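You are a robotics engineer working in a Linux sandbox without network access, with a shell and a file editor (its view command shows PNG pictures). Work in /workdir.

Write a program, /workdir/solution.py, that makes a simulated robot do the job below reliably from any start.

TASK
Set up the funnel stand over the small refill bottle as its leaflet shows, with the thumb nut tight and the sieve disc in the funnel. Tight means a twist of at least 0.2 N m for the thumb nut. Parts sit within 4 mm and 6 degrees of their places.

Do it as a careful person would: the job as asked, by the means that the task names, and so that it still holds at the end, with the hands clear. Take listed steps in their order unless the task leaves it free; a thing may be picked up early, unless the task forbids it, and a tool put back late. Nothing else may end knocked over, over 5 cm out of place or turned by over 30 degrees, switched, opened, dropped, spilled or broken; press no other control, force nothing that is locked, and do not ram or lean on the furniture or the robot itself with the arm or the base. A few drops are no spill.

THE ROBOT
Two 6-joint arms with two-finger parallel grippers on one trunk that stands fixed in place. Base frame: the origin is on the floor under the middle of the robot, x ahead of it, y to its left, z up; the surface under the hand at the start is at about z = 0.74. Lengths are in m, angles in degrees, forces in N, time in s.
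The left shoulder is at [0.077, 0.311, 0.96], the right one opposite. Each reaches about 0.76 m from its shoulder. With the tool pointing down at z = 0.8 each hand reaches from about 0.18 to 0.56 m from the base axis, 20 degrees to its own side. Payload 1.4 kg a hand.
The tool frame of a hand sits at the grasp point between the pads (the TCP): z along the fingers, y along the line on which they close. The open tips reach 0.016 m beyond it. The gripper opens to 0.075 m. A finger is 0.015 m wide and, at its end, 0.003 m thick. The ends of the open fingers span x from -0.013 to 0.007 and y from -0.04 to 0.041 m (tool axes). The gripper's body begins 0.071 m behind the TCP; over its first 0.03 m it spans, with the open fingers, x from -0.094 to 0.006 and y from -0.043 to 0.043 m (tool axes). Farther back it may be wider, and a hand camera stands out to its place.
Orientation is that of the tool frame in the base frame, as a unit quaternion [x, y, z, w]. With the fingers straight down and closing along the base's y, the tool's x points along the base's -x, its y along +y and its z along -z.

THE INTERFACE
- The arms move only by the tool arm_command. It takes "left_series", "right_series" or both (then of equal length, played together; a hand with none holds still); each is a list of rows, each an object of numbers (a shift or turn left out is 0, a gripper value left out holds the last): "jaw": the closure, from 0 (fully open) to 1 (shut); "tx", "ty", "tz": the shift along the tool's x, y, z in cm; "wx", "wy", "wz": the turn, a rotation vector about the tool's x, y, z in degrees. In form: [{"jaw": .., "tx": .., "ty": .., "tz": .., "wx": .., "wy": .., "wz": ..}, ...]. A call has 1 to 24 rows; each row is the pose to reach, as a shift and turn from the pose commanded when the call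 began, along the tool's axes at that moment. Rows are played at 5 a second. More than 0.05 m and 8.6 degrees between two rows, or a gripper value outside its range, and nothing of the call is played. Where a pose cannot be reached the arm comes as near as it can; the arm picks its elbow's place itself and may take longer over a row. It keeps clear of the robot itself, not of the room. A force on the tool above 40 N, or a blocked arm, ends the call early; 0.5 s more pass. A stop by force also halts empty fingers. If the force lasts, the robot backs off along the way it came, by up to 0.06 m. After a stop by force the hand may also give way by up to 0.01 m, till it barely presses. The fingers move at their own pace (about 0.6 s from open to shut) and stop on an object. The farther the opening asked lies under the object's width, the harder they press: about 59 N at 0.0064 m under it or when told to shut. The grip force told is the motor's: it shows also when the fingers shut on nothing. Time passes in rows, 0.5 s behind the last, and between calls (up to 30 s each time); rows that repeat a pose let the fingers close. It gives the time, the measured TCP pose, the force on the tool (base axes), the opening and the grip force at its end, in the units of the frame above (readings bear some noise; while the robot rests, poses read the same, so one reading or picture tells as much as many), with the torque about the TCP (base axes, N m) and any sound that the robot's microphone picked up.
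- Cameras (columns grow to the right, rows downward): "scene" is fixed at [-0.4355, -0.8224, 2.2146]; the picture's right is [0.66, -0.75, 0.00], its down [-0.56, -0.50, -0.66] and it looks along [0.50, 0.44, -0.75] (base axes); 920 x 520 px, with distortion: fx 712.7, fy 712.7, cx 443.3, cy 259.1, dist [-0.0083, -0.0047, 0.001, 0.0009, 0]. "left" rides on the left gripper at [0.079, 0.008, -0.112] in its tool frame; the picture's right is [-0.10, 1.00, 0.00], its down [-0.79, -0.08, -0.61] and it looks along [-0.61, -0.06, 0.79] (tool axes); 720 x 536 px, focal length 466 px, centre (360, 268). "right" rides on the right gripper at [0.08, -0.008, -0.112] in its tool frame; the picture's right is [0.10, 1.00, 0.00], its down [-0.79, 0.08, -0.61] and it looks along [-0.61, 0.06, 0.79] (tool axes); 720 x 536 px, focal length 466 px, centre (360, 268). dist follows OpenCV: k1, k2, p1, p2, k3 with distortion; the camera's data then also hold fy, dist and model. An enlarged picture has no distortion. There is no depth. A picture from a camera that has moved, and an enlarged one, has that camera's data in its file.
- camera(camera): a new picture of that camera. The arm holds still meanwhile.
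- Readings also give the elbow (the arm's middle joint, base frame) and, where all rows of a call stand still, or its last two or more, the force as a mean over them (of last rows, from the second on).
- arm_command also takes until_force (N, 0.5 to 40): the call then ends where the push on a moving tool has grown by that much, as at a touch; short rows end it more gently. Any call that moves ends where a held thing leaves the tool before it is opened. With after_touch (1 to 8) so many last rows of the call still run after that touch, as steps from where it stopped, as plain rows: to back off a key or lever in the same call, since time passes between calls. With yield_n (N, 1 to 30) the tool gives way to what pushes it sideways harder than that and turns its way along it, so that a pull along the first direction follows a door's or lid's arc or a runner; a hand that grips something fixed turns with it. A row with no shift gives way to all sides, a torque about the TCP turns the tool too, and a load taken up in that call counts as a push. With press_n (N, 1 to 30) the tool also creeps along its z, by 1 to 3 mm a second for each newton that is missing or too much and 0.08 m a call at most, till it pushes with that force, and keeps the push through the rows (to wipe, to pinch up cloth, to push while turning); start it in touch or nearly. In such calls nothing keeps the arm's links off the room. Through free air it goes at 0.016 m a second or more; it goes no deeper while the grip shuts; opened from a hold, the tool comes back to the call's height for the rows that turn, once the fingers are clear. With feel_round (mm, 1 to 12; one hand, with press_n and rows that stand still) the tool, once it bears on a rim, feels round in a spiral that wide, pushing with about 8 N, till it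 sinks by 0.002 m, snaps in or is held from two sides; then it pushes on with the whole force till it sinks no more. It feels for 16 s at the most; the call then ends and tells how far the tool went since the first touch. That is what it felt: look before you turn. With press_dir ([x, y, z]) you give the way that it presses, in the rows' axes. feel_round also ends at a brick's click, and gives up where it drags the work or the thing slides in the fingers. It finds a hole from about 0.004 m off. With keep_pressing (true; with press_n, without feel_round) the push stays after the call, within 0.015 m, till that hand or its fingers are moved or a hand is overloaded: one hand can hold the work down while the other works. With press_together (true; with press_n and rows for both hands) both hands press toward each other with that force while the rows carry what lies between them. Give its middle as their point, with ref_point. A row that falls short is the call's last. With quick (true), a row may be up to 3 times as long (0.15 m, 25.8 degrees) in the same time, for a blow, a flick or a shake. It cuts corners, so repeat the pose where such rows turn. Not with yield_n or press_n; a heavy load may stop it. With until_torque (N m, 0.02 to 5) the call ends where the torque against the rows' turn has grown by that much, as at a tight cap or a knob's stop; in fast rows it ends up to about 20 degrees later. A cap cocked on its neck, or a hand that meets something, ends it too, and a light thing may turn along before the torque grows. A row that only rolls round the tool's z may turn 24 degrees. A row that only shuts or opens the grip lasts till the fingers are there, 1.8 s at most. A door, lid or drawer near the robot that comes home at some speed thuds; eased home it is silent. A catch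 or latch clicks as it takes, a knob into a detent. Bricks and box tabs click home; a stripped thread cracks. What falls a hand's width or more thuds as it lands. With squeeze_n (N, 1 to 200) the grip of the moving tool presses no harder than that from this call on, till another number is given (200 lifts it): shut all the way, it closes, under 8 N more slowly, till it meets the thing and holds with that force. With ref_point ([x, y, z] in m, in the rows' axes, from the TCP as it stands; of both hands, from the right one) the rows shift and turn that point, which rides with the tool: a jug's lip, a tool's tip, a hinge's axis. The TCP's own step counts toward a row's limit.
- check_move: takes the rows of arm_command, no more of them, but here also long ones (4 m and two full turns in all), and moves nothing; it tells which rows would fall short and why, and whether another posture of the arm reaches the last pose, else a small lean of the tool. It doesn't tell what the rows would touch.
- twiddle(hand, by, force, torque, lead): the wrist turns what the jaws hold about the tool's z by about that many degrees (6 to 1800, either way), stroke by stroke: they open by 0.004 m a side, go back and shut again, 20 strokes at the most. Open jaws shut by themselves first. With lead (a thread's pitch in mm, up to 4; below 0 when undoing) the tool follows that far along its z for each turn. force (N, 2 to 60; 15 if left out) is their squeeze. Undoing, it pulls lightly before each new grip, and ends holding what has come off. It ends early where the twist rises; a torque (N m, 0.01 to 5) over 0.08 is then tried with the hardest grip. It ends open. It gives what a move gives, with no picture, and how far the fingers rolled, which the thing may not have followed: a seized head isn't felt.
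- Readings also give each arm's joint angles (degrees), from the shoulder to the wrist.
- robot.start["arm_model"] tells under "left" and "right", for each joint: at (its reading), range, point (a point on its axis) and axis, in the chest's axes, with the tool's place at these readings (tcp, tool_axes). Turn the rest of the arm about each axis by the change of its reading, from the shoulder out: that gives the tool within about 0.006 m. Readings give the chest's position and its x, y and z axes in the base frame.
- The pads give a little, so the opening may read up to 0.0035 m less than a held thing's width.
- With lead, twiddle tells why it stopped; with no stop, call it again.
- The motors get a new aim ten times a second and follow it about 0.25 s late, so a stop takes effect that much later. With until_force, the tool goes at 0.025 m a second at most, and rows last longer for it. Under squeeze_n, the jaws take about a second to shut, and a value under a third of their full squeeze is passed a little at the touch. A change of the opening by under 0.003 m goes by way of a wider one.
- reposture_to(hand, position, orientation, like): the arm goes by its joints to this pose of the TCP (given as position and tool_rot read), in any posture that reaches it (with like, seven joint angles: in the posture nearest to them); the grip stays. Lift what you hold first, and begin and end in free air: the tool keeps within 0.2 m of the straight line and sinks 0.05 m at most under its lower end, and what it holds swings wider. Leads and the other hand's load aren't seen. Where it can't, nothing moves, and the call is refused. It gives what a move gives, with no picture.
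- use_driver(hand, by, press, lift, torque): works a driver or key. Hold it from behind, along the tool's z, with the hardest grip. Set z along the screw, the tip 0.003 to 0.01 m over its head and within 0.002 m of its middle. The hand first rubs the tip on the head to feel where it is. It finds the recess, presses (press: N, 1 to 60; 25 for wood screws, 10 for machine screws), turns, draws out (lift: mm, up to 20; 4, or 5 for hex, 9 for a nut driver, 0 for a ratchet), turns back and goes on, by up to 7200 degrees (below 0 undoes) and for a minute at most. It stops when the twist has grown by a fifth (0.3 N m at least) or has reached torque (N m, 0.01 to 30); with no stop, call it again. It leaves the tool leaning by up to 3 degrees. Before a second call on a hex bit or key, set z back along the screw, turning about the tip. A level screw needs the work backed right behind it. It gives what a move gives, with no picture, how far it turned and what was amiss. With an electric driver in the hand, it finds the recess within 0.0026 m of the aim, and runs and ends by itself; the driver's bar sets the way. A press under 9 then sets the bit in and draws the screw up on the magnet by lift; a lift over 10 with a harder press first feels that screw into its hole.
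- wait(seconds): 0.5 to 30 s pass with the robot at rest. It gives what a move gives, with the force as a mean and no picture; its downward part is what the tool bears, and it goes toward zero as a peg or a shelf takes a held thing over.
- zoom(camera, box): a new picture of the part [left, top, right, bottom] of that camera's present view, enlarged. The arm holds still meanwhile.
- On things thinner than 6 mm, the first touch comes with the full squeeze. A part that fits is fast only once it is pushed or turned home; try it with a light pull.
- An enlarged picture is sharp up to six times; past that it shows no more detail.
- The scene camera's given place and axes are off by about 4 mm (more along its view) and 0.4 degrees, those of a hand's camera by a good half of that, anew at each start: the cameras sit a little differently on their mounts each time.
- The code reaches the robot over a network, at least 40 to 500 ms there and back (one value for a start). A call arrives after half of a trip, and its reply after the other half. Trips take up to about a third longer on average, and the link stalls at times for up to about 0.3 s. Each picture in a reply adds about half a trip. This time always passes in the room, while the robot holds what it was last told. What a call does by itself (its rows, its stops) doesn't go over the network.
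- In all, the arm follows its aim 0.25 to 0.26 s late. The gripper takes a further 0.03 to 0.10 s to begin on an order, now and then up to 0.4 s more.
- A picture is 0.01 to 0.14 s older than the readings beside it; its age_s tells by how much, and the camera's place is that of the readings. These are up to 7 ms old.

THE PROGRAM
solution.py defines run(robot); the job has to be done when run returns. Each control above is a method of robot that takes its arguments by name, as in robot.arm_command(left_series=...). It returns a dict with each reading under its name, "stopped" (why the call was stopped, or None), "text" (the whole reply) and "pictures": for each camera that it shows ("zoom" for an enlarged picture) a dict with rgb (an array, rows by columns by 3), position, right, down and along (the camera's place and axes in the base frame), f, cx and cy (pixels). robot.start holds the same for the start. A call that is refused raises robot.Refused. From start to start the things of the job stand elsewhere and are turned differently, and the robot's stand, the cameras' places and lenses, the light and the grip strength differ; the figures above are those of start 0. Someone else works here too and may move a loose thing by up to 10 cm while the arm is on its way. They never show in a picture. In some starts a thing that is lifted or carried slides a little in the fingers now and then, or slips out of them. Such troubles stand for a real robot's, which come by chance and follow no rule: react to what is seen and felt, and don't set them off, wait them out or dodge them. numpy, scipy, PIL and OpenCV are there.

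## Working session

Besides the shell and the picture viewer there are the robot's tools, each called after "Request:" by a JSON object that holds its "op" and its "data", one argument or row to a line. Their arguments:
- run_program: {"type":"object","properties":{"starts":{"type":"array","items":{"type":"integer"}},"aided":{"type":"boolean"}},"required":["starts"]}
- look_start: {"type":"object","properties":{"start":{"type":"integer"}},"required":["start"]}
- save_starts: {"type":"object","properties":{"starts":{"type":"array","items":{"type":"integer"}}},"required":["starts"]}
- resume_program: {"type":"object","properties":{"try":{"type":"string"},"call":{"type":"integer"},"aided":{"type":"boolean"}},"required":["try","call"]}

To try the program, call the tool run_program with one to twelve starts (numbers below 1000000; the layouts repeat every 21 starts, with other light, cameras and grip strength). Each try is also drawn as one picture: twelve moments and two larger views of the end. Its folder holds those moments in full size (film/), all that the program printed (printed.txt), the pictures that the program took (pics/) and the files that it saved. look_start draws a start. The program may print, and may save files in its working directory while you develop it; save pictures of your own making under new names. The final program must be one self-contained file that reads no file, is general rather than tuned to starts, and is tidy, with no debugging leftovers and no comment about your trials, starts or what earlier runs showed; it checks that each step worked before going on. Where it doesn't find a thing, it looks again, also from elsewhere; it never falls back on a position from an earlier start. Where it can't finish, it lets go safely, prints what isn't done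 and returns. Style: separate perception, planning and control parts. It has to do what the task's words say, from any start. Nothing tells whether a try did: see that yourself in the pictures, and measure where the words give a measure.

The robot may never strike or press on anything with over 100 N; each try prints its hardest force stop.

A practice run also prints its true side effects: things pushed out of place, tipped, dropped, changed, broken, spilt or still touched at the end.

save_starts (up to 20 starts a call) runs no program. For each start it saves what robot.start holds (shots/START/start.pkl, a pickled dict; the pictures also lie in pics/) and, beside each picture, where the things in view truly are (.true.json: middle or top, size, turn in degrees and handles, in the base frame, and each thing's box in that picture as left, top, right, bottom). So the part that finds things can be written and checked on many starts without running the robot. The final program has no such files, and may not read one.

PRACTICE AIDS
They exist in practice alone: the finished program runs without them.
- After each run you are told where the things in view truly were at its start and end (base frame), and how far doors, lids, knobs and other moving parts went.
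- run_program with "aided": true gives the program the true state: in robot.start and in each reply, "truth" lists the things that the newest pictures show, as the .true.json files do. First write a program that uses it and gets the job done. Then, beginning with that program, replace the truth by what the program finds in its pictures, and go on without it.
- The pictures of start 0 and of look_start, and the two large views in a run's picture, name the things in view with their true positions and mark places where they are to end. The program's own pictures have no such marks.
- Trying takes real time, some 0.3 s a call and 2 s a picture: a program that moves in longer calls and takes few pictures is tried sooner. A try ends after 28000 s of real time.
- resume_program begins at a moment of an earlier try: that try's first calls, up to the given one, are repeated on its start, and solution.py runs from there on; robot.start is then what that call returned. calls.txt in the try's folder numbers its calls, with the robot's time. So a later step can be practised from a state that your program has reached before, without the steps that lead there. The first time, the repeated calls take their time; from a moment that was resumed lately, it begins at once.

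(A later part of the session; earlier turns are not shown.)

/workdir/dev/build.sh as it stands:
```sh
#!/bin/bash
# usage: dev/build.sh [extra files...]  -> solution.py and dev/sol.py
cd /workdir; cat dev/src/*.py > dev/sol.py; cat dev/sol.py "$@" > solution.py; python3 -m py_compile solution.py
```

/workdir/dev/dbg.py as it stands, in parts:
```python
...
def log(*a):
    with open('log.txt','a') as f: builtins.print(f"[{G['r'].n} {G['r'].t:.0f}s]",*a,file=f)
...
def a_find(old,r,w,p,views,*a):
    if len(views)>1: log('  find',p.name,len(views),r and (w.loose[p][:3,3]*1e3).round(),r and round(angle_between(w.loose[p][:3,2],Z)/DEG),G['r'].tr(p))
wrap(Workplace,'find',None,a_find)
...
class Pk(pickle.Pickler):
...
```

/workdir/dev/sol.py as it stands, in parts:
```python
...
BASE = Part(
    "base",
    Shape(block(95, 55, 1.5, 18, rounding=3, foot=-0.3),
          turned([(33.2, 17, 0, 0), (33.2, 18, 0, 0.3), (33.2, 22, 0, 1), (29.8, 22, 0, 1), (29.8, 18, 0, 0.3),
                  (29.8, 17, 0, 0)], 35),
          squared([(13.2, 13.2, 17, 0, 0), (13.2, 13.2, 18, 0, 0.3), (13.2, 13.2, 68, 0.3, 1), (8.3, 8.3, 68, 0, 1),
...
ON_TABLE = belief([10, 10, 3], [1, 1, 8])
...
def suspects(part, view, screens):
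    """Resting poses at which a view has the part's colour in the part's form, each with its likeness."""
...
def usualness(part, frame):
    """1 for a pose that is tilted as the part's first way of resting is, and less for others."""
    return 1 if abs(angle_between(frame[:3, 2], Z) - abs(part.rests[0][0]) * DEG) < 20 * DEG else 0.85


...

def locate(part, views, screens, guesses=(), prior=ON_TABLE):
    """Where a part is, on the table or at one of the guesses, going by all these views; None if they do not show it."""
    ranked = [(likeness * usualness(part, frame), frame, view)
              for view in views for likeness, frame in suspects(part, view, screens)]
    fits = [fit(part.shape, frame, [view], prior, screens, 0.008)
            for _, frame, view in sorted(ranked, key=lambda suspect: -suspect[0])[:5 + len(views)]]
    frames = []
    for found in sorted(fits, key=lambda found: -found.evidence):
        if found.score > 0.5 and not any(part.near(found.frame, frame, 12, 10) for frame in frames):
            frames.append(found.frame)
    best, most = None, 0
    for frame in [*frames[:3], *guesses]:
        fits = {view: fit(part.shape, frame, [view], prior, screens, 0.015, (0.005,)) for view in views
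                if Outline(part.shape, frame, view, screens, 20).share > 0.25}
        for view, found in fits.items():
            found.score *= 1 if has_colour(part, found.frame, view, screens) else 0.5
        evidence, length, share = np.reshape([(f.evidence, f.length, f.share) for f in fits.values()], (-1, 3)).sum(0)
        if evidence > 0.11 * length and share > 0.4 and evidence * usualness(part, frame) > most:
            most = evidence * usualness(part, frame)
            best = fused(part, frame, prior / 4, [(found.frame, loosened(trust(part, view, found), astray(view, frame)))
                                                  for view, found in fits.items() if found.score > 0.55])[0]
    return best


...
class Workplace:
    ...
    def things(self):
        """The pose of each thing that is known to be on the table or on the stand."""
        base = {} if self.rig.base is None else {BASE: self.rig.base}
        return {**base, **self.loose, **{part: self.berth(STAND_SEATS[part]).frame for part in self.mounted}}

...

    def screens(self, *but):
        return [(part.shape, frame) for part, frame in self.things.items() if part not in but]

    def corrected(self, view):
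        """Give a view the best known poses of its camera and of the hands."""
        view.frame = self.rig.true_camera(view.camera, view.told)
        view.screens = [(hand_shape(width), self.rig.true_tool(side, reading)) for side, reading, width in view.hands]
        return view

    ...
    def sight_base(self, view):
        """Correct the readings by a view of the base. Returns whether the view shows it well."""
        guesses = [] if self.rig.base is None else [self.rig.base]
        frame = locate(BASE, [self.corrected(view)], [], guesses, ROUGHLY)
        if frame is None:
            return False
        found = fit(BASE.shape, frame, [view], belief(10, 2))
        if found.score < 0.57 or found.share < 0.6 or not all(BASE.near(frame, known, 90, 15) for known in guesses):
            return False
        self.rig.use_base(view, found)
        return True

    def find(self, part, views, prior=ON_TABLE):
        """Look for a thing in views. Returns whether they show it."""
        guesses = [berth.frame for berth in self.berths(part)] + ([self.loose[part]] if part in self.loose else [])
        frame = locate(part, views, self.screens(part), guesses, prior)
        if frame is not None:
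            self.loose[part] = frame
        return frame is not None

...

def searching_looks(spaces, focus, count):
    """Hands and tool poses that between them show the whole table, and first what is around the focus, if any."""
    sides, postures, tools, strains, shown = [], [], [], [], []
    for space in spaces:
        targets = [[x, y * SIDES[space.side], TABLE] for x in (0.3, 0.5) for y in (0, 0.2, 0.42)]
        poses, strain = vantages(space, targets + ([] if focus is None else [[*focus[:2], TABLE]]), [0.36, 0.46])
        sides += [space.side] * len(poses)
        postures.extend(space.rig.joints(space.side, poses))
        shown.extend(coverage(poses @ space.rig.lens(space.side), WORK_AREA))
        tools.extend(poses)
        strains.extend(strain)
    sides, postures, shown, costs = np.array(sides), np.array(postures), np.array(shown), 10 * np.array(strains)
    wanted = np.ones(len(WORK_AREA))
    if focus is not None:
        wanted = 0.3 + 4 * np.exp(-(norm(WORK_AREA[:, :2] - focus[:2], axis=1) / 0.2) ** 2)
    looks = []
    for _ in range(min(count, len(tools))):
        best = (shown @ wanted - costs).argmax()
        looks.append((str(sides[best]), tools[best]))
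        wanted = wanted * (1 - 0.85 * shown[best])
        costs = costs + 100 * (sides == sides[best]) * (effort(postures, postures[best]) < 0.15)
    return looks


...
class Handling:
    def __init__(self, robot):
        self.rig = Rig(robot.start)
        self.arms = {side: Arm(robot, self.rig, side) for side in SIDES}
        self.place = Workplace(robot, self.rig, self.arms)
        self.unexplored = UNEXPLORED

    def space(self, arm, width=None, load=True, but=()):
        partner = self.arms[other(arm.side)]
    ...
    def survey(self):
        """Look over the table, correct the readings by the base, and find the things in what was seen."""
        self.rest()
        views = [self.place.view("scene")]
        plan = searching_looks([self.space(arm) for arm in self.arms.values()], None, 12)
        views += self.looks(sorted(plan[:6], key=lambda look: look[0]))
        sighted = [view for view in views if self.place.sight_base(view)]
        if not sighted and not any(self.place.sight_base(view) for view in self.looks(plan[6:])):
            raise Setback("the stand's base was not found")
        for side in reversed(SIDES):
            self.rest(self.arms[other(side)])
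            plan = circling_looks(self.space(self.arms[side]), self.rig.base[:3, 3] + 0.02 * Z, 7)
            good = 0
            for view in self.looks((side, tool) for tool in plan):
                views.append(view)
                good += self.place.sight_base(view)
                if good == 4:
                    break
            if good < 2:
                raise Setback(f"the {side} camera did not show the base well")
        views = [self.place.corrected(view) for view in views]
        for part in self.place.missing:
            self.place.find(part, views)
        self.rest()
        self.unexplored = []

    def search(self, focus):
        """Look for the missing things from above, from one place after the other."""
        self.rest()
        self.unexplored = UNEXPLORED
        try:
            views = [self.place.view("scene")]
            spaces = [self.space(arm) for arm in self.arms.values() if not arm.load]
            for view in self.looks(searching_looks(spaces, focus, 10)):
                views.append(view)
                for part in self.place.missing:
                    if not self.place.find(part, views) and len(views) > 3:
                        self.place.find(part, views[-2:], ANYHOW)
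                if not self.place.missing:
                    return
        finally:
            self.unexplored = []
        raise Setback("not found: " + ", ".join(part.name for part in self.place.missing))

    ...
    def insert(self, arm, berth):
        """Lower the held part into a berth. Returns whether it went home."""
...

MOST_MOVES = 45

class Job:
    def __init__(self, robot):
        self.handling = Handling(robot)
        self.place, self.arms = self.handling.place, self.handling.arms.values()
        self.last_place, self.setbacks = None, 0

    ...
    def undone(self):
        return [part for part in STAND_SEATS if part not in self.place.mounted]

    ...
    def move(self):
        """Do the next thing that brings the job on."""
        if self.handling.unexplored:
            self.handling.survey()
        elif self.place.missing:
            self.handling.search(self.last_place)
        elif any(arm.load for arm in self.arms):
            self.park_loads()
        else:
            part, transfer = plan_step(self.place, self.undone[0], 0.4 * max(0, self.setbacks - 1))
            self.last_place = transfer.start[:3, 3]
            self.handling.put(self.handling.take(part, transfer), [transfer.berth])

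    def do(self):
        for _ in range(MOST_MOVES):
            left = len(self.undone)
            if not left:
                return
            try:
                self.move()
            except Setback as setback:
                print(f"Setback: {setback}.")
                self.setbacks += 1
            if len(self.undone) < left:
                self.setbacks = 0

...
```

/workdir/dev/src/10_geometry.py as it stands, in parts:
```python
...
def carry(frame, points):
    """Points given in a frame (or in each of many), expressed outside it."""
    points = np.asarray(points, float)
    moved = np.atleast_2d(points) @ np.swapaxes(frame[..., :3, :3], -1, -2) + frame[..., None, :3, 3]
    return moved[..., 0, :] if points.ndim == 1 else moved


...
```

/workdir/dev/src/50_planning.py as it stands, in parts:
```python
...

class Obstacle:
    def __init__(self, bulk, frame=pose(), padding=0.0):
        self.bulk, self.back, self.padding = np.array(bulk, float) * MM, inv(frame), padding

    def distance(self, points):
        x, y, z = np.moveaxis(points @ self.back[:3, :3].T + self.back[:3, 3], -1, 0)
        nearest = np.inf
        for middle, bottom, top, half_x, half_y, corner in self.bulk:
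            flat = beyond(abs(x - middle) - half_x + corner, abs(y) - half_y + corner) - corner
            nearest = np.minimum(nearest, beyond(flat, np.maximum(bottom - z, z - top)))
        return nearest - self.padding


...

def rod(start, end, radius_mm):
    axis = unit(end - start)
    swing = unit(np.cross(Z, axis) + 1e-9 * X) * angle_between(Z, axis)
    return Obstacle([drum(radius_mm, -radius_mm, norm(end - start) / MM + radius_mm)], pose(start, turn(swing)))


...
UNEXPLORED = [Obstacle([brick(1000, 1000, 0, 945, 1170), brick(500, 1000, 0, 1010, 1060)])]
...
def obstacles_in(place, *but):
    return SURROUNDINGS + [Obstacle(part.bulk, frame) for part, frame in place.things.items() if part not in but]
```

View /workdir/tmp/a.png

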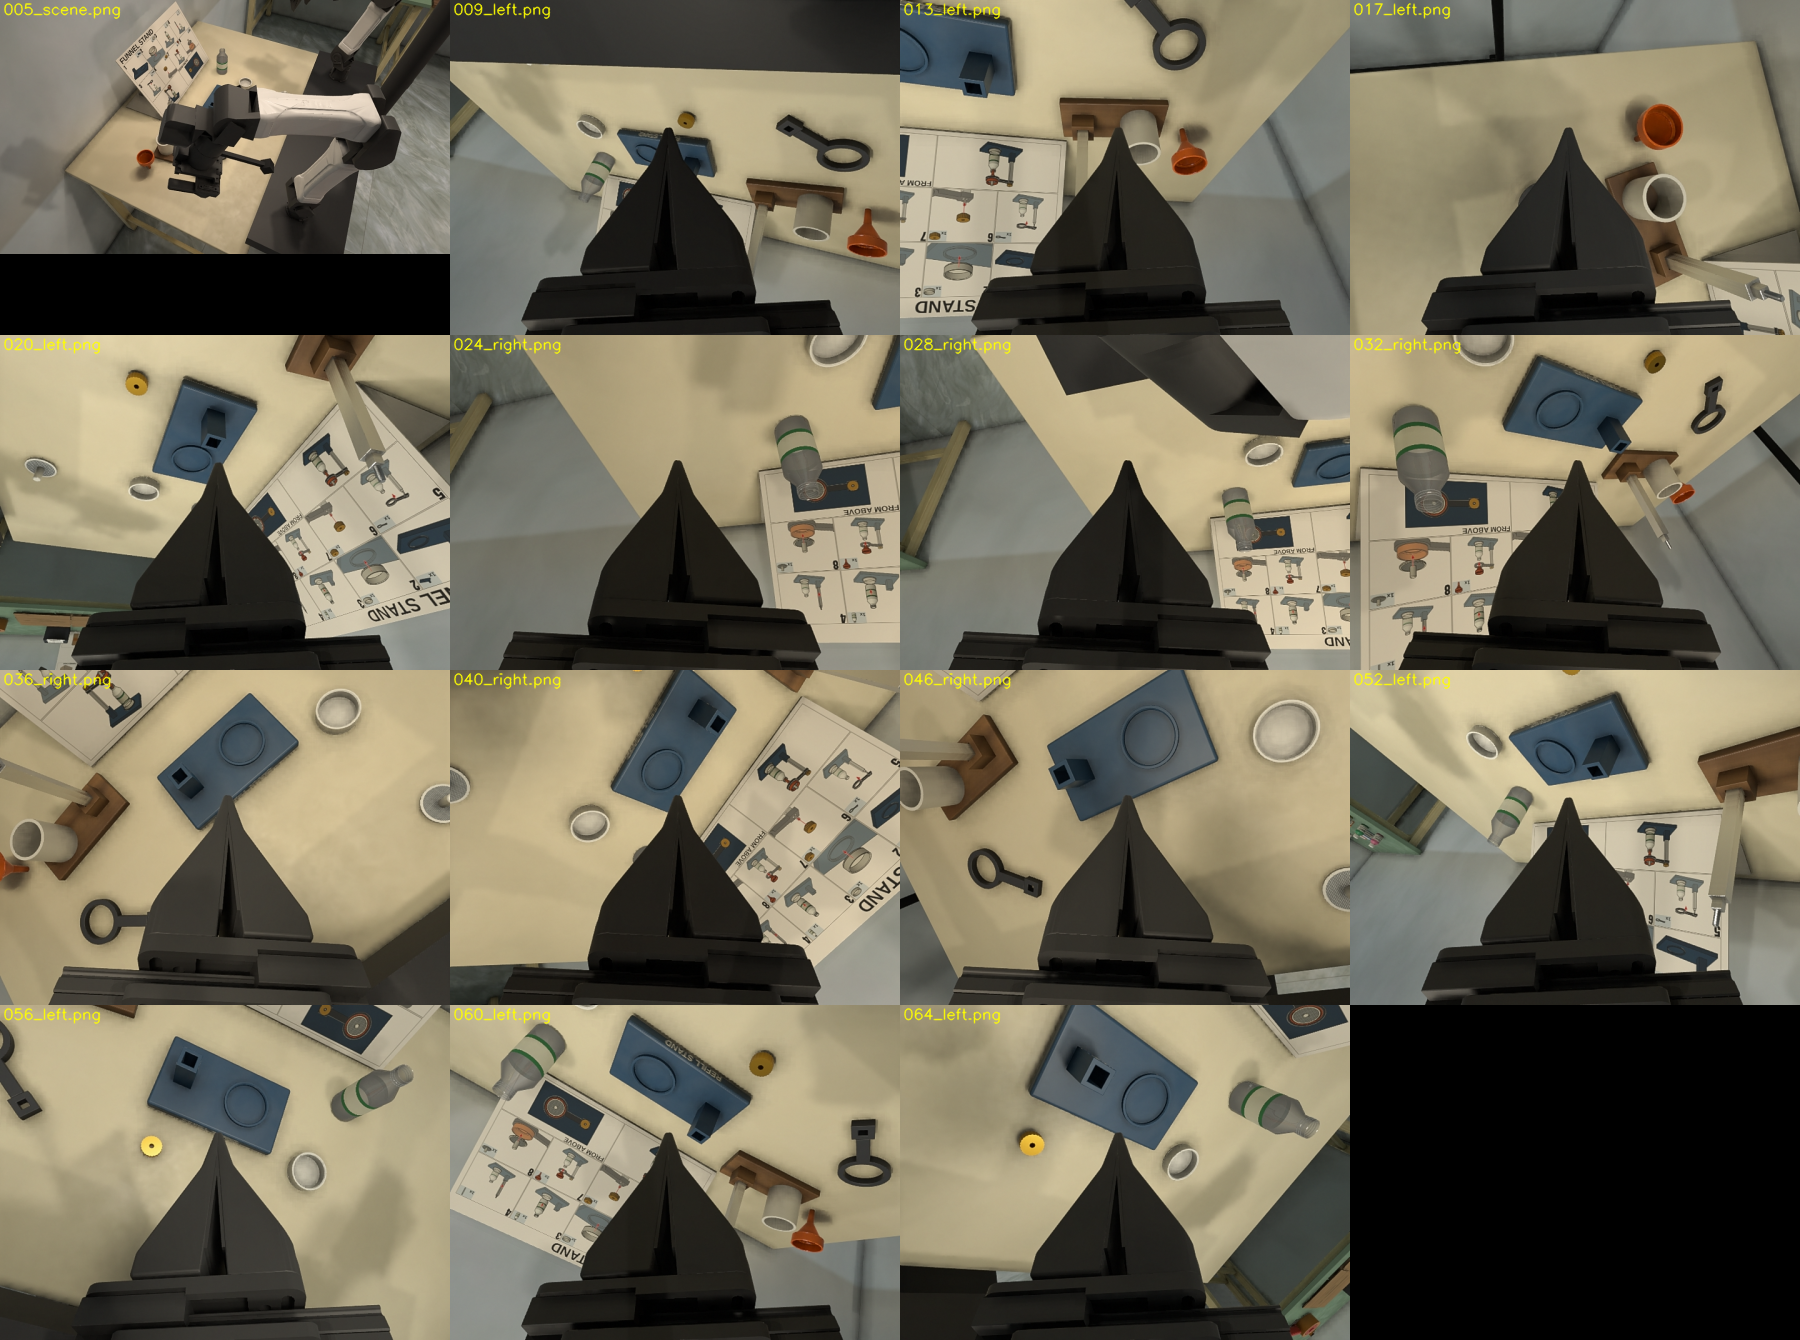

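```bash
cd /workdir; python3 - <<'E'
import re
def sub(f,a,b,n=1):
    s=open(f).read();assert s.count(a)>=1,(f,a);open(f,'w').write(s.replace(a,b) if n==0 else s.replace(a,b,n))
open('dev/ed.py','w').write('''def sub(f,a,b,n=1):
    import glob
    f=glob.glob('/workdir/dev/src/'+f+'*')[0] if f[0].isdigit() else '/workdir/dev/'+f
    s=open(f).read();assert s.count(a)>=1,(f,a);assert n!=1 or s.count(a)==1,('many',f,a);open(f,'w').write(s.replace(a,b))
''')
import sys;sys.path.insert(0,'dev')
from ed import sub
# move Obstacle into geometry so that perception can use it
s=open('dev/src/50_planning.py').read()
i,j=s.index('class Obstacle:'),s.index('def rod(')
blk=s[i:j];open('dev/src/50_planning.py','w').write(s[:i]+s[j:])
blk=blk.replace('class Obstacle:\n','class Obstacle:\n    """A rough solid of rounded prisms: x, bottom, top, half length, half width, corner radius."""\n\n')
open('dev/src/10_geometry.py','a').write('\n\n'+blk.rstrip()+'\n')
sub('32','''def locate(part, views, screens, guesses=(), prior=ON_TABLE):
    """Where a part is, on the table or at one of the guesses, going by all these views; None if they do not show it."""
    ranked = [(likeness * usualness(part, frame), frame, view)
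              for view in views for likeness, frame in suspects(part, view, screens)]
''','''def is_free(part, frame, others):
    """Whether none of the other things is there."""
    middle = carry(frame, part.shape.middle)
    return all(Obstacle(thing.bulk, place).distance(middle) > 0 for thing, place in others.items())


def locate(part, views, others, guesses=(), prior=ON_TABLE):
    """Where a part is, on the table or at one of the guesses, going by all these views; None if they do not show it."""
    screens = [(thing.shape, frame) for thing, frame in others.items()]
    ranked = [(likeness * usualness(part, frame), frame, view) for view in views
              for likeness, frame in suspects(part, view, screens) if is_free(part, frame, others)]
''')
sub('40','locate(BASE, [self.corrected(view)], [], guesses','locate(BASE, [self.corrected(view)], {}, guesses')
sub('40','frame = locate(part, views, self.screens(part), guesses, prior)','frame = locate(part, views, self.others(part), guesses, prior)')
sub('40','''    def screens(self, *but):
        return [(part.shape, frame) for part, frame in self.things.items() if part not in but]
''','''    def others(self, *but):
        return {part: frame for part, frame in self.things.items() if part not in but}

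    def screens(self, *but):
        return [(part.shape, frame) for part, frame in self.others(*but).items()]
''')
sub('50','for part, frame in place.things.items() if part not in but]','for part, frame in place.others(*but).items()]')
sub('52','def searching_looks(spaces, focus, count):','def searching_looks(spaces, focus, count, rng):')
sub('52','''np.array(shown), 10 * np.array(strains)
''','''np.array(shown), 10 * np.array(strains)
    costs += rng.uniform(0, 10, len(costs))
''')
sub('70','''        self.unexplored = UNEXPLORED

''','''        self.unexplored, self.rng = UNEXPLORED, np.random.default_rng(0)

''')
sub('70','None, 12)','None, 12, self.rng)')
sub('70','focus, 10)','focus, 10, self.rng)')
sub('80','MOST_MOVES = 45','MOST_MOVES, MOST_SETBACKS = 60, 10')
sub('80','self.last_place, self.setbacks = None, 0','self.last_place, self.setbacks, self.sought = None, 0, set()')
sub('80','''        if self.handling.unexplored:
            self.handling.survey()
        elif self.place.missing:
            self.handling.search(self.last_place)
''','''        missing = set(self.place.missing)
        self.sought &= missing
        if self.handling.unexplored:
            self.handling.survey()
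        elif missing - self.sought or self.undone[0] in missing:
            self.sought = missing
            self.handling.search(self.last_place)
''')
sub('80','if not left:','if not left or self.setbacks == MOST_SETBACKS:')
sub('dbg.py','''    if len(views)>1: log(''','''    if len(views)>5 and not os.path.exists('views.pkl'):
        with open('views.pkl','wb') as f: Pk(f).dump((w.rig,[{k:x for k,x in vars(v).items() if k not in('soft','screens')} for v in views],G['r'].truth))
    if len(views)>1: log(''')
E
dev/build.sh dev/dbg.py
```

```text
(no output)
```

Request:
{"op": "run_program", "data": {
  "starts": [20,0,5,7],
  "aided": true
}}

```text
start 20: the program ran to its end; ended at 311 s after 129 calls; force stops 0; side effects: none; picture: runs/029_start20/film.png
truly, at the start (base frame, m): drip cup middle [0.414, -0.21, 0.749], turned -23.0 degrees; small refill bottle middle [0.547, -0.246, 0.802], turned 73.0 degrees; square post middle [0.564, 0.147, 0.849], turned -82.0 degrees; ring arm middle [0.387, 0.224, 0.746], turned 54.0 degrees; small orange funnel middle [0.571, 0.326, 0.779], turned -146.0 degrees; sieve disc middle [0.236, -0.217, 0.755], turned -174.0 degrees; thumb nut middle [0.363, 0.017, 0.747], turned 9.0 degrees; funnel stand base middle [0.47, -0.05, 0.774], turned -90.0 degrees; funnel holder middle [0.556, 0.197, 0.78], turned -82.0 degrees
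truly, at the end (base frame, m): drip cup middle [0.469, -0.085, 0.767], turned 37.0 degrees; small refill bottle middle [0.469, -0.085, 0.823], turned 118.0 degrees; square post middle [0.564, 0.147, 0.849], turned -82.0 degrees; small orange funnel middle [0.571, 0.326, 0.779], turned -146.0 degrees; sieve disc middle [0.236, -0.217, 0.755], turned -174.0 degrees
[120] Setback: the post is not where it was.
[127] Setback: the post is not where it was.
[127] Setback: there is no way to take the post.
[127] Setback: there is no way to take the post.
[127] Setback: there is no way to take the post.
[127] Setback: there is no way to take the post.
[127] Setback: there is no way to take the post.
[127] Setback: there is no way to take the post.
[127] Setback: there is no way to take the post.
[127] Setback: there is no way to take the post.
[129] Not in place: post, ring arm, thumb nut, funnel, sieve disc.
calls 129 time 311 cpu 57

start 0: the program ran to its end; ended at 4811 s after 3573 calls; force stops 0; side effects: fs nut is still touched; picture: runs/029_start0/film.png
truly, at the start (base frame, m): drip cup middle [0.567, -0.464, 0.749], turned -38.0 degrees; small refill bottle middle [0.524, -0.285, 0.802], turned 33.0 degrees; square post middle [0.573, 0.097, 0.849], turned -66.0 degrees; ring arm middle [0.319, 0.047, 0.746], turned -179.0 degrees; small orange funnel middle [0.433, 0.21, 0.779], turned -97.0 degrees; sieve disc middle [0.292, -0.236, 0.755], turned -166.0 degrees; thumb nut middle [0.37, 0.231, 0.747], turned -61.0 degrees
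truly, at the end (base frame, m): drip cup middle [0.419, -0.355, 0.767], turned 9.0 degrees; small refill bottle middle [0.532, 0.02, 0.764], turned 50.0 degrees; square post middle [0.291, -0.395, 0.957], turned -154.0 degrees; ring arm middle [0.239, -0.417, 1.031], turned -154.0 degrees; small orange funnel middle [0.433, 0.21, 0.779], turned -97.0 degrees; sieve disc middle [0.292, -0.236, 0.755], turned -166.0 degrees; thumb nut middle [0.291, -0.391, 1.043], turned 28.0 degrees; funnel stand base middle [0.437, -0.324, 0.774], turned -120.0 degrees
[112] Setback: the post is not where it was.
[119] Setback: the post is not where it was.
[127] Setback: the post is not where it was.
[135] Setback: the post is not where it was.
[143] Setback: the post is not where it was.
[151] Setback: the post is not where it was.
[159] Setback: the post is not where it was.
[1195] Setback: the thumb nut does not sit right.
[3513] Setback: the thumb nut does not sit right.
[3547] Setback: the thumb nut is no longer in the fingers.
[3564] Setback: the right arm did not get through (it fell short).
[3565] Setback: the right arm did not get through (it fell short).
[3566] Setback: the right arm did not get through (stopped in row 6 (right hand): the arm was blocked (hand on something outside); the commanded pose is now the measured one).
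[3567] Setback: the right arm did not get through (stopped in row 8 (right hand): the arm was blocked (hand on something outside); the commanded pose is now the measured one).
[3568] Setback: the right arm did not get through (stopped in row 8 (right hand): the arm was blocked (hand on something outside); the commanded pose is now the measured one).
[3569] Setback: the right arm did not get through (stopped in row 8 (right hand): the arm was blocked (hand on something outside); the commanded pose is now the measured one).
[3570] Setback: the right arm did not get through (stopped in row 8 (right hand): the arm was blocked (hand on something outside); the commanded pose is now the measured one).
[3571] Setback: the right arm did not get through (stopped in row 8 (right hand): the arm was blocked (hand on something outside); the commanded pose is now the measured one).
[3573] Not in place: thumb nut, funnel, sieve disc.
calls 3573 time 4810 cpu 93

start 5: the program ran to its end; ended at 8551 s after 7194 calls; force stops 0; side effects: none; picture: runs/029_start5/film.png
truly, at the start (base frame, m): drip cup middle [0.413, -0.241, 0.749], turned -73.0 degrees; small refill bottle middle [0.327, -0.138, 0.802], turned -178.0 degrees; square post middle [0.593, 0.15, 0.849], turned -71.0 degrees; ring arm middle [0.35, 0.149, 0.746], turned -104.0 degrees; small orange funnel middle [0.637, -0.127, 0.779], turned 148.0 degrees; sieve disc middle [0.523, -0.405, 0.755], turned 180.0 degrees; thumb nut middle [0.379, -0.008, 0.747], turned 145.0 degrees; funnel stand base middle [0.52, -0.1, 0.774], turned -90.0 degrees
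truly, at the end (base frame, m): drip cup middle [0.521, -0.138, 0.767], turned -18.0 degrees; small refill bottle middle [0.521, -0.138, 0.823], turned 102.0 degrees; square post middle [0.529, -0.044, 0.853], turned -94.0 degrees; ring arm middle [0.523, -0.102, 0.926], turned -96.0 degrees; small orange funnel middle [0.637, -0.127, 0.779], turned 148.0 degrees; sieve disc middle [0.523, -0.405, 0.755], turned 180.0 degrees; thumb nut middle [0.529, -0.044, 0.94], turned -140.0 degrees
[182] Setback: the thumb nut is not where it was.
[476] Setback: the right arm did not get through (out of reach).
[568] Setback: the right arm did not get through (it fell short).
[569] Setback: the right arm did not get through (it fell short).
[2679] Setback: the thumb nut does not sit right.
[4763] Setback: the thumb nut does not sit right.
[6462] Setback: the thumb nut does not sit right.
[7083] Setback: the right arm did not get through (out of reach).
[7084] Setback: the right arm did not get through (it fell short).
[7192] Setback: the thumb nut is no longer in the fingers.
[7194] Not in place: thumb nut, funnel, sieve disc.
calls 7194 time 8551 cpu 121

start 7: the program ran to its end; ended at 427 s after 171 calls; force stops 0; side effects: fs arm is still touched; picture: runs/029_start7/film.png
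truly, at the start (base frame, m): drip cup middle [0.312, -0.021, 0.749], turned -117.0 degrees; small refill bottle middle [0.349, -0.147, 0.802], turned 163.0 degrees; square post middle [0.553, 0.151, 0.849], turned -69.0 degrees; ring arm middle [0.306, 0.188, 0.746], turned 78.0 degrees; small orange funnel middle [0.575, -0.043, 0.779], turned -15.0 degrees; sieve disc middle [0.49, -0.375, 0.755], turned 71.0 degrees; thumb nut middle [0.346, -0.245, 0.747], turned 113.0 degrees; funnel stand base middle [0.47, -0.05, 0.774], turned -90.0 degrees; funnel holder middle [0.535, 0.197, 0.78], turned -69.0 degrees
truly, at the end (base frame, m): drip cup middle [0.469, -0.085, 0.767], turned -45.0 degrees; small refill bottle middle [0.468, -0.086, 0.823], turned -136.0 degrees; square post middle [0.47, 0.01, 0.853], turned -90.0 degrees; ring arm middle [0.312, -0.418, 1.048], turned -25.0 degrees; small orange funnel middle [0.575, -0.043, 0.779], turned -15.0 degrees; sieve disc middle [0.49, -0.375, 0.755], turned 71.0 degrees; thumb nut middle [0.346, -0.245, 0.747], turned 113.0 degrees; funnel holder middle [0.535, 0.197, 0.78], turned -69.0 degrees
[157] Setback: the ring arm is not where it was.
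[168] Setback: the ring arm cannot be put there as it is held.
[168] Setback: the ring arm cannot be put there as it is held.
[168] Setback: the ring arm cannot be put there as it is held.
[168] Setback: the ring arm cannot be put there as it is held.
[168] Setback: the ring arm cannot be put there as it is held.
[168] Setback: the ring arm cannot be put there as it is held.
[168] Setback: the ring arm cannot be put there as it is held.
[168] Setback: the ring arm cannot be put there as it is held.
[168] Setback: the ring arm cannot be put there as it is held.
[168] Setback: the ring arm cannot be put there as it is held.
[171] Not in place: ring arm, thumb nut, funnel, sieve disc.
calls 171 time 427 cpu 54
```

```bash
cd /workdir; ls -l --time-style=full-iso runs/029_*/log.txt runs/029_*/job0.pkl| cut -c30-; tail -n +26 runs/029_start20/log.txt | cut -c1-210 | head -100
```

```text
26 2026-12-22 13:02:42.027830308 +0000 runs/029_start0/job0.pkl
67 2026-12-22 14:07:41.682611563 +0000 runs/029_start0/log.txt
26 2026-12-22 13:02:38.534786849 +0000 runs/029_start20/job0.pkl
51 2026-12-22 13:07:33.806773589 +0000 runs/029_start20/log.txt
26 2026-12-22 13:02:38.609555409 +0000 runs/029_start5/job0.pkl
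71 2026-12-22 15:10:29.326442362 +0000 runs/029_start5/log.txt
26 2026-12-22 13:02:41.749275463 +0000 runs/029_start7/job0.pkl
09 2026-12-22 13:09:08.226769348 +0000 runs/029_start7/log.txt
[47 158s] MOVE cpu 35
[51 165s]   find sieve disc 2 False False T:[0.236, -0.217, 0.755] y-174.0 t0
[53 170s]   find sieve disc 3 [ 233. -218.  737.] 0 T:[0.236, -0.217, 0.755] y-174.0 t0
[53 170s] MOVE cpu 37
[53 170s] TAKE drip cup right 0 lean 23 cost 0.0 -> base
[56 178s]  examine drip cup 0.67/1.00 0.67/1.00 ('at', [413.0, -214.0, 740.0], 'tilt', 1, 'd', [1.5, -1.8, 0.6, -0.4, -0.0, -0.0]) T:[0.414, -0.21, 0.749] y-23.0 t0 d1
[60 184s]  grip w 56.6 miss [0.1 0.3 0.3] shift [-0.4 -0.3 -1.5  0.   0.  -0. ]
[62 185s]  load ['0.60/0.88', '0.44/0.90', '0.60/0.88', '0.28/0.85', '0.34/0.93', '0.33/0.94', '0.32/0.93'] [-0.3  0.1  0.1  0.1 -0.7 -0. ] w 56.6 d2
[66 196s]  load ['0.63/0.87', '0.63/0.88', '0.40/0.97', '0.37/0.85', '0.39/0.95', '0.31/0.84', '0.36/0.93'] [ 0.4  0.2 -0.  -0.1 -0.   0. ] w 56.6 d3
[68 196s]      right 0.79/0.44 0.63/0.87 [ 0.  -1.4 -1.9 -0.1  0.2  0. ] d4
[68 196s]      left 0.67/0.63 0.61/0.55 [ 1.  -3.6 -3.1  0.  -0.2  0. ] d5
[68 196s]      scene 0.28/0.01 0.00/0.00 [-0.  0.  0.  0. -0.  0.] d6
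[68 196s]  gauge drip cup [-0.1 -1.4 -1.9 -0.  -0.  -0. ] sd 0.5 T:[0.467, -0.086, 0.796] y37.0 t2
[73 201s]      descended [-0.6 -1.1 -1.5  0.  -0.2 -0. ] lead [ 1.5  1.1  2.1  0.1 -0.1 -0.1]
[74 204s]      carry 10 [-0.4 -1.1  3.4 -0.2  0.1 -0. ] M -0.01 w 56.6 
[75 206s]      carry 10 [ 0.9 -1.6  3.2 -0.2  0.  -0. ] M -0.02 w 56.6 
[76 211s]      carry 20 [ 1.1 -0.5  0.5 -0.3  0.   0. ] M 0.03 w 56.6 
[76 211s]  insert True
[82 215s]      right 0.80/0.61 0.83/0.91 [-0.3  0.1  0.4  0.5 -1.   0. ] d7
[82 215s]      left 0.64/0.67 0.65/0.82 [ 1.3 -0.8 -0.7 -0.2 -0.5 -0. ] d8
[82 215s]      scene 0.84/0.03 0.00/0.00 [ 0.  0.  0. -0. -0.  0.] d9
[82 215s]  gauge drip cup [ 0.6  0.2 -0.3  0.1 -0.8  0. ] sd 0.5 T:[0.47, -0.084, 0.767] y37.0 t0
[82 215s] MOVE cpu 41
[82 215s] TAKE bottle right 0 lean 23 cost 0.0 -> drip cup
[86 227s]  examine bottle 0.86/0.98 0.85/0.98 ('at', [547.0, -250.0, 742.0], 'tilt', 0, 'd', [3.5, -0.6, 0.3, 0.0, -0.2, 0.0]) T:[0.547, -0.246, 0.802] y73.0 t0 d10
[95 236s]  grip w 46.0 miss [1.  0.8 1.1] shift [-0.5 -0.5 -0.5  0.1 -0.2 -0.3]
[97 238s]  load ['0.68/0.73', '0.68/0.73', '0.52/0.82', '0.26/0.78', '0.25/0.86', '0.22/0.88', '0.19/0.77'] [-0.5  0.5  2.6  0.4  1.7 -0.2] w 46.0 d11
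[101 248s]  load ['0.71/0.74'] [ 0.1  0.   1.1  0.   0.2 -0. ] w 46.0 d12
[103 248s]      right 0.82/0.32 0.71/0.73 [-0.6  0.6 -2.6  0.   0.2  0. ] d13
[103 248s]      left 0.71/0.68 0.68/0.59 [-5.  -2.3  0.9  0.8 -3.1  0. ] d14
[103 248s]      scene 0.00/0.00 0.00/0.00 [-1.6  4.2 -1.7 -1.8 -0.8 -0. ] d15
[103 248s]  gauge bottle [-2.8  0.1  1.8  0.3 -1.6 -0. ] sd 0.6 T:[0.469, -0.087, 0.859] y118.0 t2
[108 253s]      descended [ 1.   0.6 -0.9 -0.3 -0.1 -0. ] lead [ 1.5  0.3  2.5  0.2 -0.1 -0. ]
[109 256s]      carry 10 [-1.5  2.   0.3  0.4  0.4  0. ] M 0.03 w 46.0 
[109 256s]  insert True
[115 259s]      right 0.76/0.45 0.85/0.94 [-0.   0.7  1.9 -0.3 -0.6  0. ] d16
[115 259s]      left 0.71/0.54 0.92/0.70 [ 0.8  1.3  1.   0.1 -0.5  0. ] d17
[115 259s]      scene 0.00/0.00 0.00/0.00 [0. 0. 0. 0. 0. 0.] d18
[115 259s]  gauge bottle [ 0.4  0.8  0.8 -0.1 -0.4  0. ] sd 0.6 T:[0.469, -0.085, 0.823] y118.0 t0
[115 259s] MOVE cpu 43
[115 259s] TAKE post left 1 lean 30 cost 0.4 -> base
[120 273s]  examine post 0.69/0.68 0.69/0.68 NONE T:[0.564, 0.147, 0.849] y-82.0 t0 d19
[120 273s] PRINT Setback: the post is not where it was.
[120 273s] MOVE cpu 44
[125 287s]   find post 2 [562. 146. 756.] 0 T:[0.564, 0.147, 0.849] y-82.0 t0
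[125 287s] MOVE cpu 45
[125 287s] TAKE post left 1 lean 30 cost 0.4 -> base
[127 291s]  examine post 0.58/0.93 0.60/0.93 ('at', [855.0, 312.0, 748.0], 'tilt', 90, 'd', [293.6, 166.0, -8.0, 89.7, 5.9, -5.5]) T:[0.564, 0.147, 0.849] y-82.0 t0 d20
[127 291s] PRINT Setback: the post is not where it was.
[127 291s] MOVE cpu 46
[127 291s] PRINT Setback: there is no way to take the post.
[127 291s] MOVE cpu 47
[127 291s] PRINT Setback: there is no way to take the post.
[127 291s] MOVE cpu 49
[127 291s] PRINT Setback: there is no way to take the post.
[127 291s] MOVE cpu 50
[127 291s] PRINT Setback: there is no way to take the post.
[127 291s] MOVE cpu 51
[127 291s] PRINT Setback: there is no way to take the post.
[127 291s] MOVE cpu 53
[127 291s] PRINT Setback: there is no way to take the post.
[127 291s] MOVE cpu 54
[127 291s] PRINT Setback: there is no way to take the post.
[127 291s] MOVE cpu 56
[127 291s] PRINT Setback: there is no way to take the post.
[129 311s] PRINT Not in place: post, ring arm, thumb nut, funnel, sieve disc.
```

```bash
cd /workdir
grep -v "^\[[0-9]* [0-9]*s\]   \(base\|find\)" runs/029_start0/log.txt | awk -F'[][ ]' '$2>=159 && $2<330' | cut -c1-190
```

```text
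[159 417s]  examine post 0.82/0.77 0.84/0.76 NONE T:[0.573, 0.097, 0.849] y-66.0 t0 d25
[159 417s] PRINT Setback: the post is not where it was.
[159 417s] MOVE cpu 52
[165 435s] MOVE cpu 53
[165 435s] TAKE post left 0 lean 53 cost 1.2 -> base
[167 439s]  examine post 0.88/0.72 0.90/0.68 ('at', [559.0, 92.0, 756.0], 'tilt', 0, 'd', [0.5, -0.0, -0.7, -0.0, 0.0, -0.6]) T:[0.573, 0.097, 0.849] y-66.0 t0 d26
[176 450s]  grip w 15.5 miss [-0.6 -1.3 -0.8] shift [-1.7  1.9 -4.6  0.2  0.3 -0.1]
[177 452s]    MOVED holder [0.553, 0.142, 0.78] -> [0.55, 0.143, 0.78] tilt 0 yaw -66.0 -67.0
[178 452s]  load ['0.86/0.41'] [ 8.9 -0.2  4.4  0.  -0.   0.1] w 15.5 d27
[183 462s]  load ['0.91/0.47'] [-7.7 -0.5 -4.5 -0.3  0.2 -0. ] w 15.5 d28
[185 462s]      left 0.00/0.00 0.90/0.53 [-0.9 -0.1  0.6  0.2  0.5 -0.7] d29
[185 462s]      right 0.80/0.24 0.92/0.35 [ 1.7 -1.9 -1.2  0.2  0.5  0.2] d30
[185 462s]      scene 0.14/0.56 0.15/0.33 [ 1.7 -2.2 -0.1  0.6  0.4  0. ] d31
[185 462s]  gauge post [ 2.  -1.1 -1.3  0.1  0.3  0.1] sd 3.8 T:[0.525, -0.039, 0.929] y-89.0 t1
[190 469s]      descended [-0.3 -3.3  6.8 -0.6 -0.4 -0.1] lead [ 2.7 -0.9  6.1 -0.5 -1.   0.2]
[191 470s]      carry 5 [-3.   4.2 49.7  7.2  7.4  0. ] M 0.02 w 15.5 
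[192 473s]      carry 8 [-1.7 -1.4 45.4  7.1  7.6 -0.1] M -0.01 w 15.5 
[193 476s]      carry 11 [ 0.1 -1.5 37.2 -0.1  0.3 -0.1] M 0.01 w 15.5 
[194 479s]      carry 10 [-0.5 -1.9 19.1 -0.1  0.2 -0.2] M 0.02 w 15.5 
[195 481s]      carry 10 [-0.2 -1.7  8.5 -0.4 -0.  -0.1] M 0.05 w 15.5 
[196 484s]      carry 10 [ 0.2 -1.5 -0.4 -0.1 -0.  -0.3] M 0.01 w 15.5 
[196 484s]  insert True
[202 488s]      left 0.00/0.00 0.85/0.66 [-1.3 -0.9  2.2  0.1 -0.3 -0.4] d32
[202 488s]      right 0.73/0.26 0.88/0.28 [-0.5 -1.  -0.   1.  -0.2  0.3] d33
[202 488s]      scene 0.22/0.66 0.07/0.19 [ 0.3 -0.3 -0.   0.2  0.2  0. ] d34
[202 488s]  gauge post [-0.1 -0.1 -0.   0.3  0.   0.2] sd 3.0 T:[0.52, -0.04, 0.853] y-90.0 t0
[202 488s] MOVE cpu 55
[202 488s] TAKE ring arm right 0 lean 23 cost 1.6 -> (array([ 0.4, -0.5,  0.7]), 0)
[207 510s]  examine ring arm 0.71/0.66 0.73/0.66 ('at', [360.0, 45.0, 741.0], 'tilt', 0, 'd', [-3.9, -0.1, -0.4, -0.1, -0.2, -0.1]) T:[0.319, 0.047, 0.746] y-179.0 t0 d35
[213 518s]  grip w 14.9 miss [ 0.8 -0.2  0.6] shift [ 0.2 -1.1 -0.3 -0.2  0.2  0.1]
[215 520s]  load ['0.64/0.52', '0.64/0.52', '0.53/0.51', '0.23/0.63', '0.35/0.46', '0.19/1.00', '0.34/0.46'] [-2.3 -1.  -0.5 -0.3 -0.2  0.3] w 14.9 d36
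[219 533s]  load ['0.63/0.52', '0.49/0.57', '0.53/0.50', '0.15/0.66', '0.35/0.45', '0.12/1.00', '0.36/0.44'] [ 1.6  0.9 -0.7  0.2  0.1  0. ] w 14.9 d37
[224 538s]      descended [-1.4  0.1  0.8  0.2  0.4 -0. ] lead [ 1.1 -1.3  1.2 -0.1 -0.1  0. ]
[225 541s]      carry 10 [-3.   1.2  2.9  0.2  0.7 -0.1] M -0.04 w 14.9 
[226 546s]      carry 20 [-1.7 -0.2  3.1  0.1  0.2 -0. ] M 0.06 w 14.9 
[226 546s]  insert True
[230 550s]  examine ring arm 0.72/0.67 0.72/0.67 ('at', [443.0, -531.0, 742.0], 'tilt', 0, 'd', [2.3, -1.8, 2.2, -0.3, -0.4, 0.3]) T:[0.408, -0.494, 0.746] y151.0 t0 d38
[230 550s] MOVE cpu 59
[230 550s] TAKE ring arm right 0 lean 38 cost 0.4 -> post
[232 554s]  examine ring arm 0.70/0.79 0.70/0.79 ('at', [443.0, -530.0, 744.0], 'tilt', 1, 'd', [0.2, 0.8, 1.8, -0.1, -0.1, 0.1]) T:[0.408, -0.494, 0.746] y151.0 t0 d39
[236 560s]  grip w 14.5 miss [ 0.5  0.7 -0.2] shift [ 1.1 -1.4  0.8 -0.1 -0.1 -0.2]
[238 561s]  load ['0.59/0.61', '0.21/0.73', '0.31/0.50', '0.14/0.77', '0.31/0.50', '0.11/0.78', '0.26/0.47'] [ 1.3  0.4 -0.5  0.  -0.3  0. ] w 14.5 d40
[243 582s]  load ['0.59/0.60', '0.27/0.75', '0.56/0.62', '0.57/1.00', '0.30/0.49', '0.21/0.74', '0.33/0.45'] [-0.4 -0.9  0.2  0.  -0.1 -0. ] w 14.5 d41
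[245 582s]      right 0.77/0.30 0.59/0.61 [ 1.1 -2.5 -1.1  0.1  0.1 -0.2] d42
[245 582s]      left 0.78/0.41 0.66/0.69 [ 1.6 -2.4 -3.  -0.2 -0.9 -0.6] d43
[245 582s]      scene 0.17/0.71 0.56/0.67 [ 9.7  3.9 -6.3 -0.2 -0.7 -0.3] d44
[245 582s]  gauge ring arm [ 1.9 -2.2 -1.8 -0.1 -0.5 -0.3] sd 1.8 T:[0.52, -0.098, 0.97] y-90.0 t1
[250 589s]      descended [ 1.1 -0.5 -1.2  0.  -0.   0.2] lead [ 0.9  0.2  4.2  0.3 -0.5  0.1]
[251 592s]      carry 10 [ 1.2 -1.9 10.8 -0.9 -0.5  0.2] M -0.02 w 14.5 
[252 595s]      carry 10 [ 0.8 -2.  -0.6 -0.3 -0.2 -0.1] M -0.01 w 14.5 
[252 595s]  insert True
[258 599s]      right 0.72/0.29 0.75/0.62 [-0.   0.1  2.1 -0.1  6.3 -0. ] d45
[258 599s]      left 0.73/0.39 0.64/0.76 [-0.1  1.9  1.1  0.4  5.  -0.4] d46
[258 599s]      scene 0.24/0.70 0.32/0.95 [ 7.2  3.5 -1.8  0.4  5.1  2.1] d47
[258 599s]  gauge ring arm [ 0.1  0.2  1.4  0.2  5.5 -0.2] sd 1.7 T:[0.52, -0.099, 0.923] y-90.0 t6
[258 599s] MOVE cpu 62
[258 599s] TAKE thumb nut right 0 lean 37 cost 0.2 -> post
[263 619s]  examine thumb nut 0.92/1.00 0.92/1.00 ('at', [354.0, 230.0, 741.0], 'tilt', 0, 'd', [-2.5, -0.0, 0.4, 0.1, -0.0, -0.0]) T:[0.37, 0.231, 0.747] y-61.0 t0 d48
[268 626s]  grip w 25.8 miss [-0.2  0.5 -0.7] shift [-0.1 -0.8 -1.  -0.4  0.2  0.1]
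[270 627s]  load ['0.91/0.75'] [-0.9  0.2 -0.6  0.  -0.5 -0. ] w 25.8 d49
[275 646s]  load ['0.87/0.73'] [ 0.  -0.1  0.2 -0.  -0.2  0. ] w 25.8 d50
[277 646s]      right 0.69/0.15 0.87/0.74 [ 0.3  1.9 -0.6 -0.2 -0.1 -0. ] d51
[277 646s]      left 0.64/0.23 0.78/0.35 [-0.7  0.9 -3.  -0.4  0.2  0. ] d52
[277 646s]      scene 0.73/0.51 0.80/0.26 [ 1.3  2.9  2.3 -0.1  0.3  0. ] d53
[277 646s]  gauge thumb nut [-0.   2.1 -1.1 -0.2  0.2  0. ] sd 1.6 T:[0.52, -0.038, 0.975] y-76.0 t0
[282 653s]      descended [ 1.  -0.3 -0.3 -0.1 -0.2  0. ] lead [ 1.8  0.1  5.1  0.6 -0.5 -0. ]
[283 656s]      carry 10 [-1.6  0.8  6.   0.2  0.5 -0. ] M 0.02 w 25.8 
[283 656s]  insert True
[284 661s]  screw 60 -50
[285 664s]      carry 10 [ 3.5  2.6  9.2  0.9 -0.7  0. ] M 0.04 w 25.8 
[286 665s]      carry 1 [ 2.4  0.8  8.2  0.7 -0.7 -0. ] M -0.05 w 25.8 
[288 670s]      carry 14 [ 1.9  0.3 10.6  0.5 -1.  -0. ] M -0.10 w 37.8 
[293 679s]      carry 18 [ 4.5  2.4 11.7  0.6 -1.6 -0. ] M 0.07 w 25.4 
[294 680s]      carry 1 [ 3.4  0.   7.8  0.1 -0.7 -0. ] M -0.01 w 25.4 
[296 685s]      carry 14 [ 1.   0.3  5.   0.3 -0.2 -0. ] M -0.06 w 38.3 
[298 691s]      carry 18 [ 3.   0.2  6.1  0.4 -0.7  0. ] M 0.02 w 25.1 
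[299 692s]      carry 1 [ 3.   0.7  5.9  0.2 -0.5 -0. ] M 0.00 w 25.1 
[301 697s]      carry 14 [ 0.5 -0.2  4.1  0.2 -0.   0. ] M -0.07 w 38.5 
[303 703s]    MOVED arm [0.522, -0.099, 0.923] -> [0.519, -0.099, 0.923] tilt 5 yaw -90.0 -90.0
[303 703s]      carry 18 [ 2.1  1.3  5.1  0.3 -0.6 -0. ] M 0.06 w 25.7 
[304 704s]      carry 1 [ 3.5  0.5  5.5  0.1 -0.4  0. ] M 0.01 w 25.7 
[306 709s]      carry 14 [ 0.7 -0.3  4.2  0.1  0.  -0. ] M -0.08 w 37.8 
[308 715s]      carry 18 [ 3.3 -0.3  4.6  0.2 -0.4 -0. ] M 0.04 w 25.2 
[309 716s]      carry 1 [ 3.4  0.5  5.7  0.2 -0.7 -0. ] M 0.02 w 25.2 
[311 721s]      carry 14 [ 0.4  0.3  4.2  0.2 -0.3 -0. ] M -0.05 w 38.2 
[313 727s]      carry 18 [ 1.6  0.8  4.3  0.4 -0.6 -0. ] M 0.07 w 25.5 
[314 728s]      carry 1 [ 2.8  0.4  4.9  0.3 -0.6 -0. ] M 0.01 w 25.5 
[316 733s]      carry 14 [ 1.6 -0.3  3.3  0.2  0.  -0. ] M -0.15 w 38.6 
[321 742s]      carry 18 [ 3.3  2.2  3.7  0.8 -0.8 -0. ] M 0.04 w 26.0 
[322 743s]      carry 1 [ 2.8  1.2  2.2  0.5 -0.4 -0. ] M -0.03 w 26.0 
[324 748s]      carry 14 [ 0.9 -0.9  6.8  0.3 -0.6 -0. ] M -0.06 w 37.8 
[328 756s]    MOVED arm [0.522, -0.099, 0.923] -> [0.519, -0.099, 0.923] tilt 5 yaw -90.0 -90.0
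[328 756s]      carry 18 [ 4.3  1.7  9.4  0.5 -1.4  0. ] M 0.02 w 25.4 
[329 757s]      carry 1 [ 3.8 -0.2  6.1  0.1 -0.5 -0. ] M -0.01 w 25.4 
```

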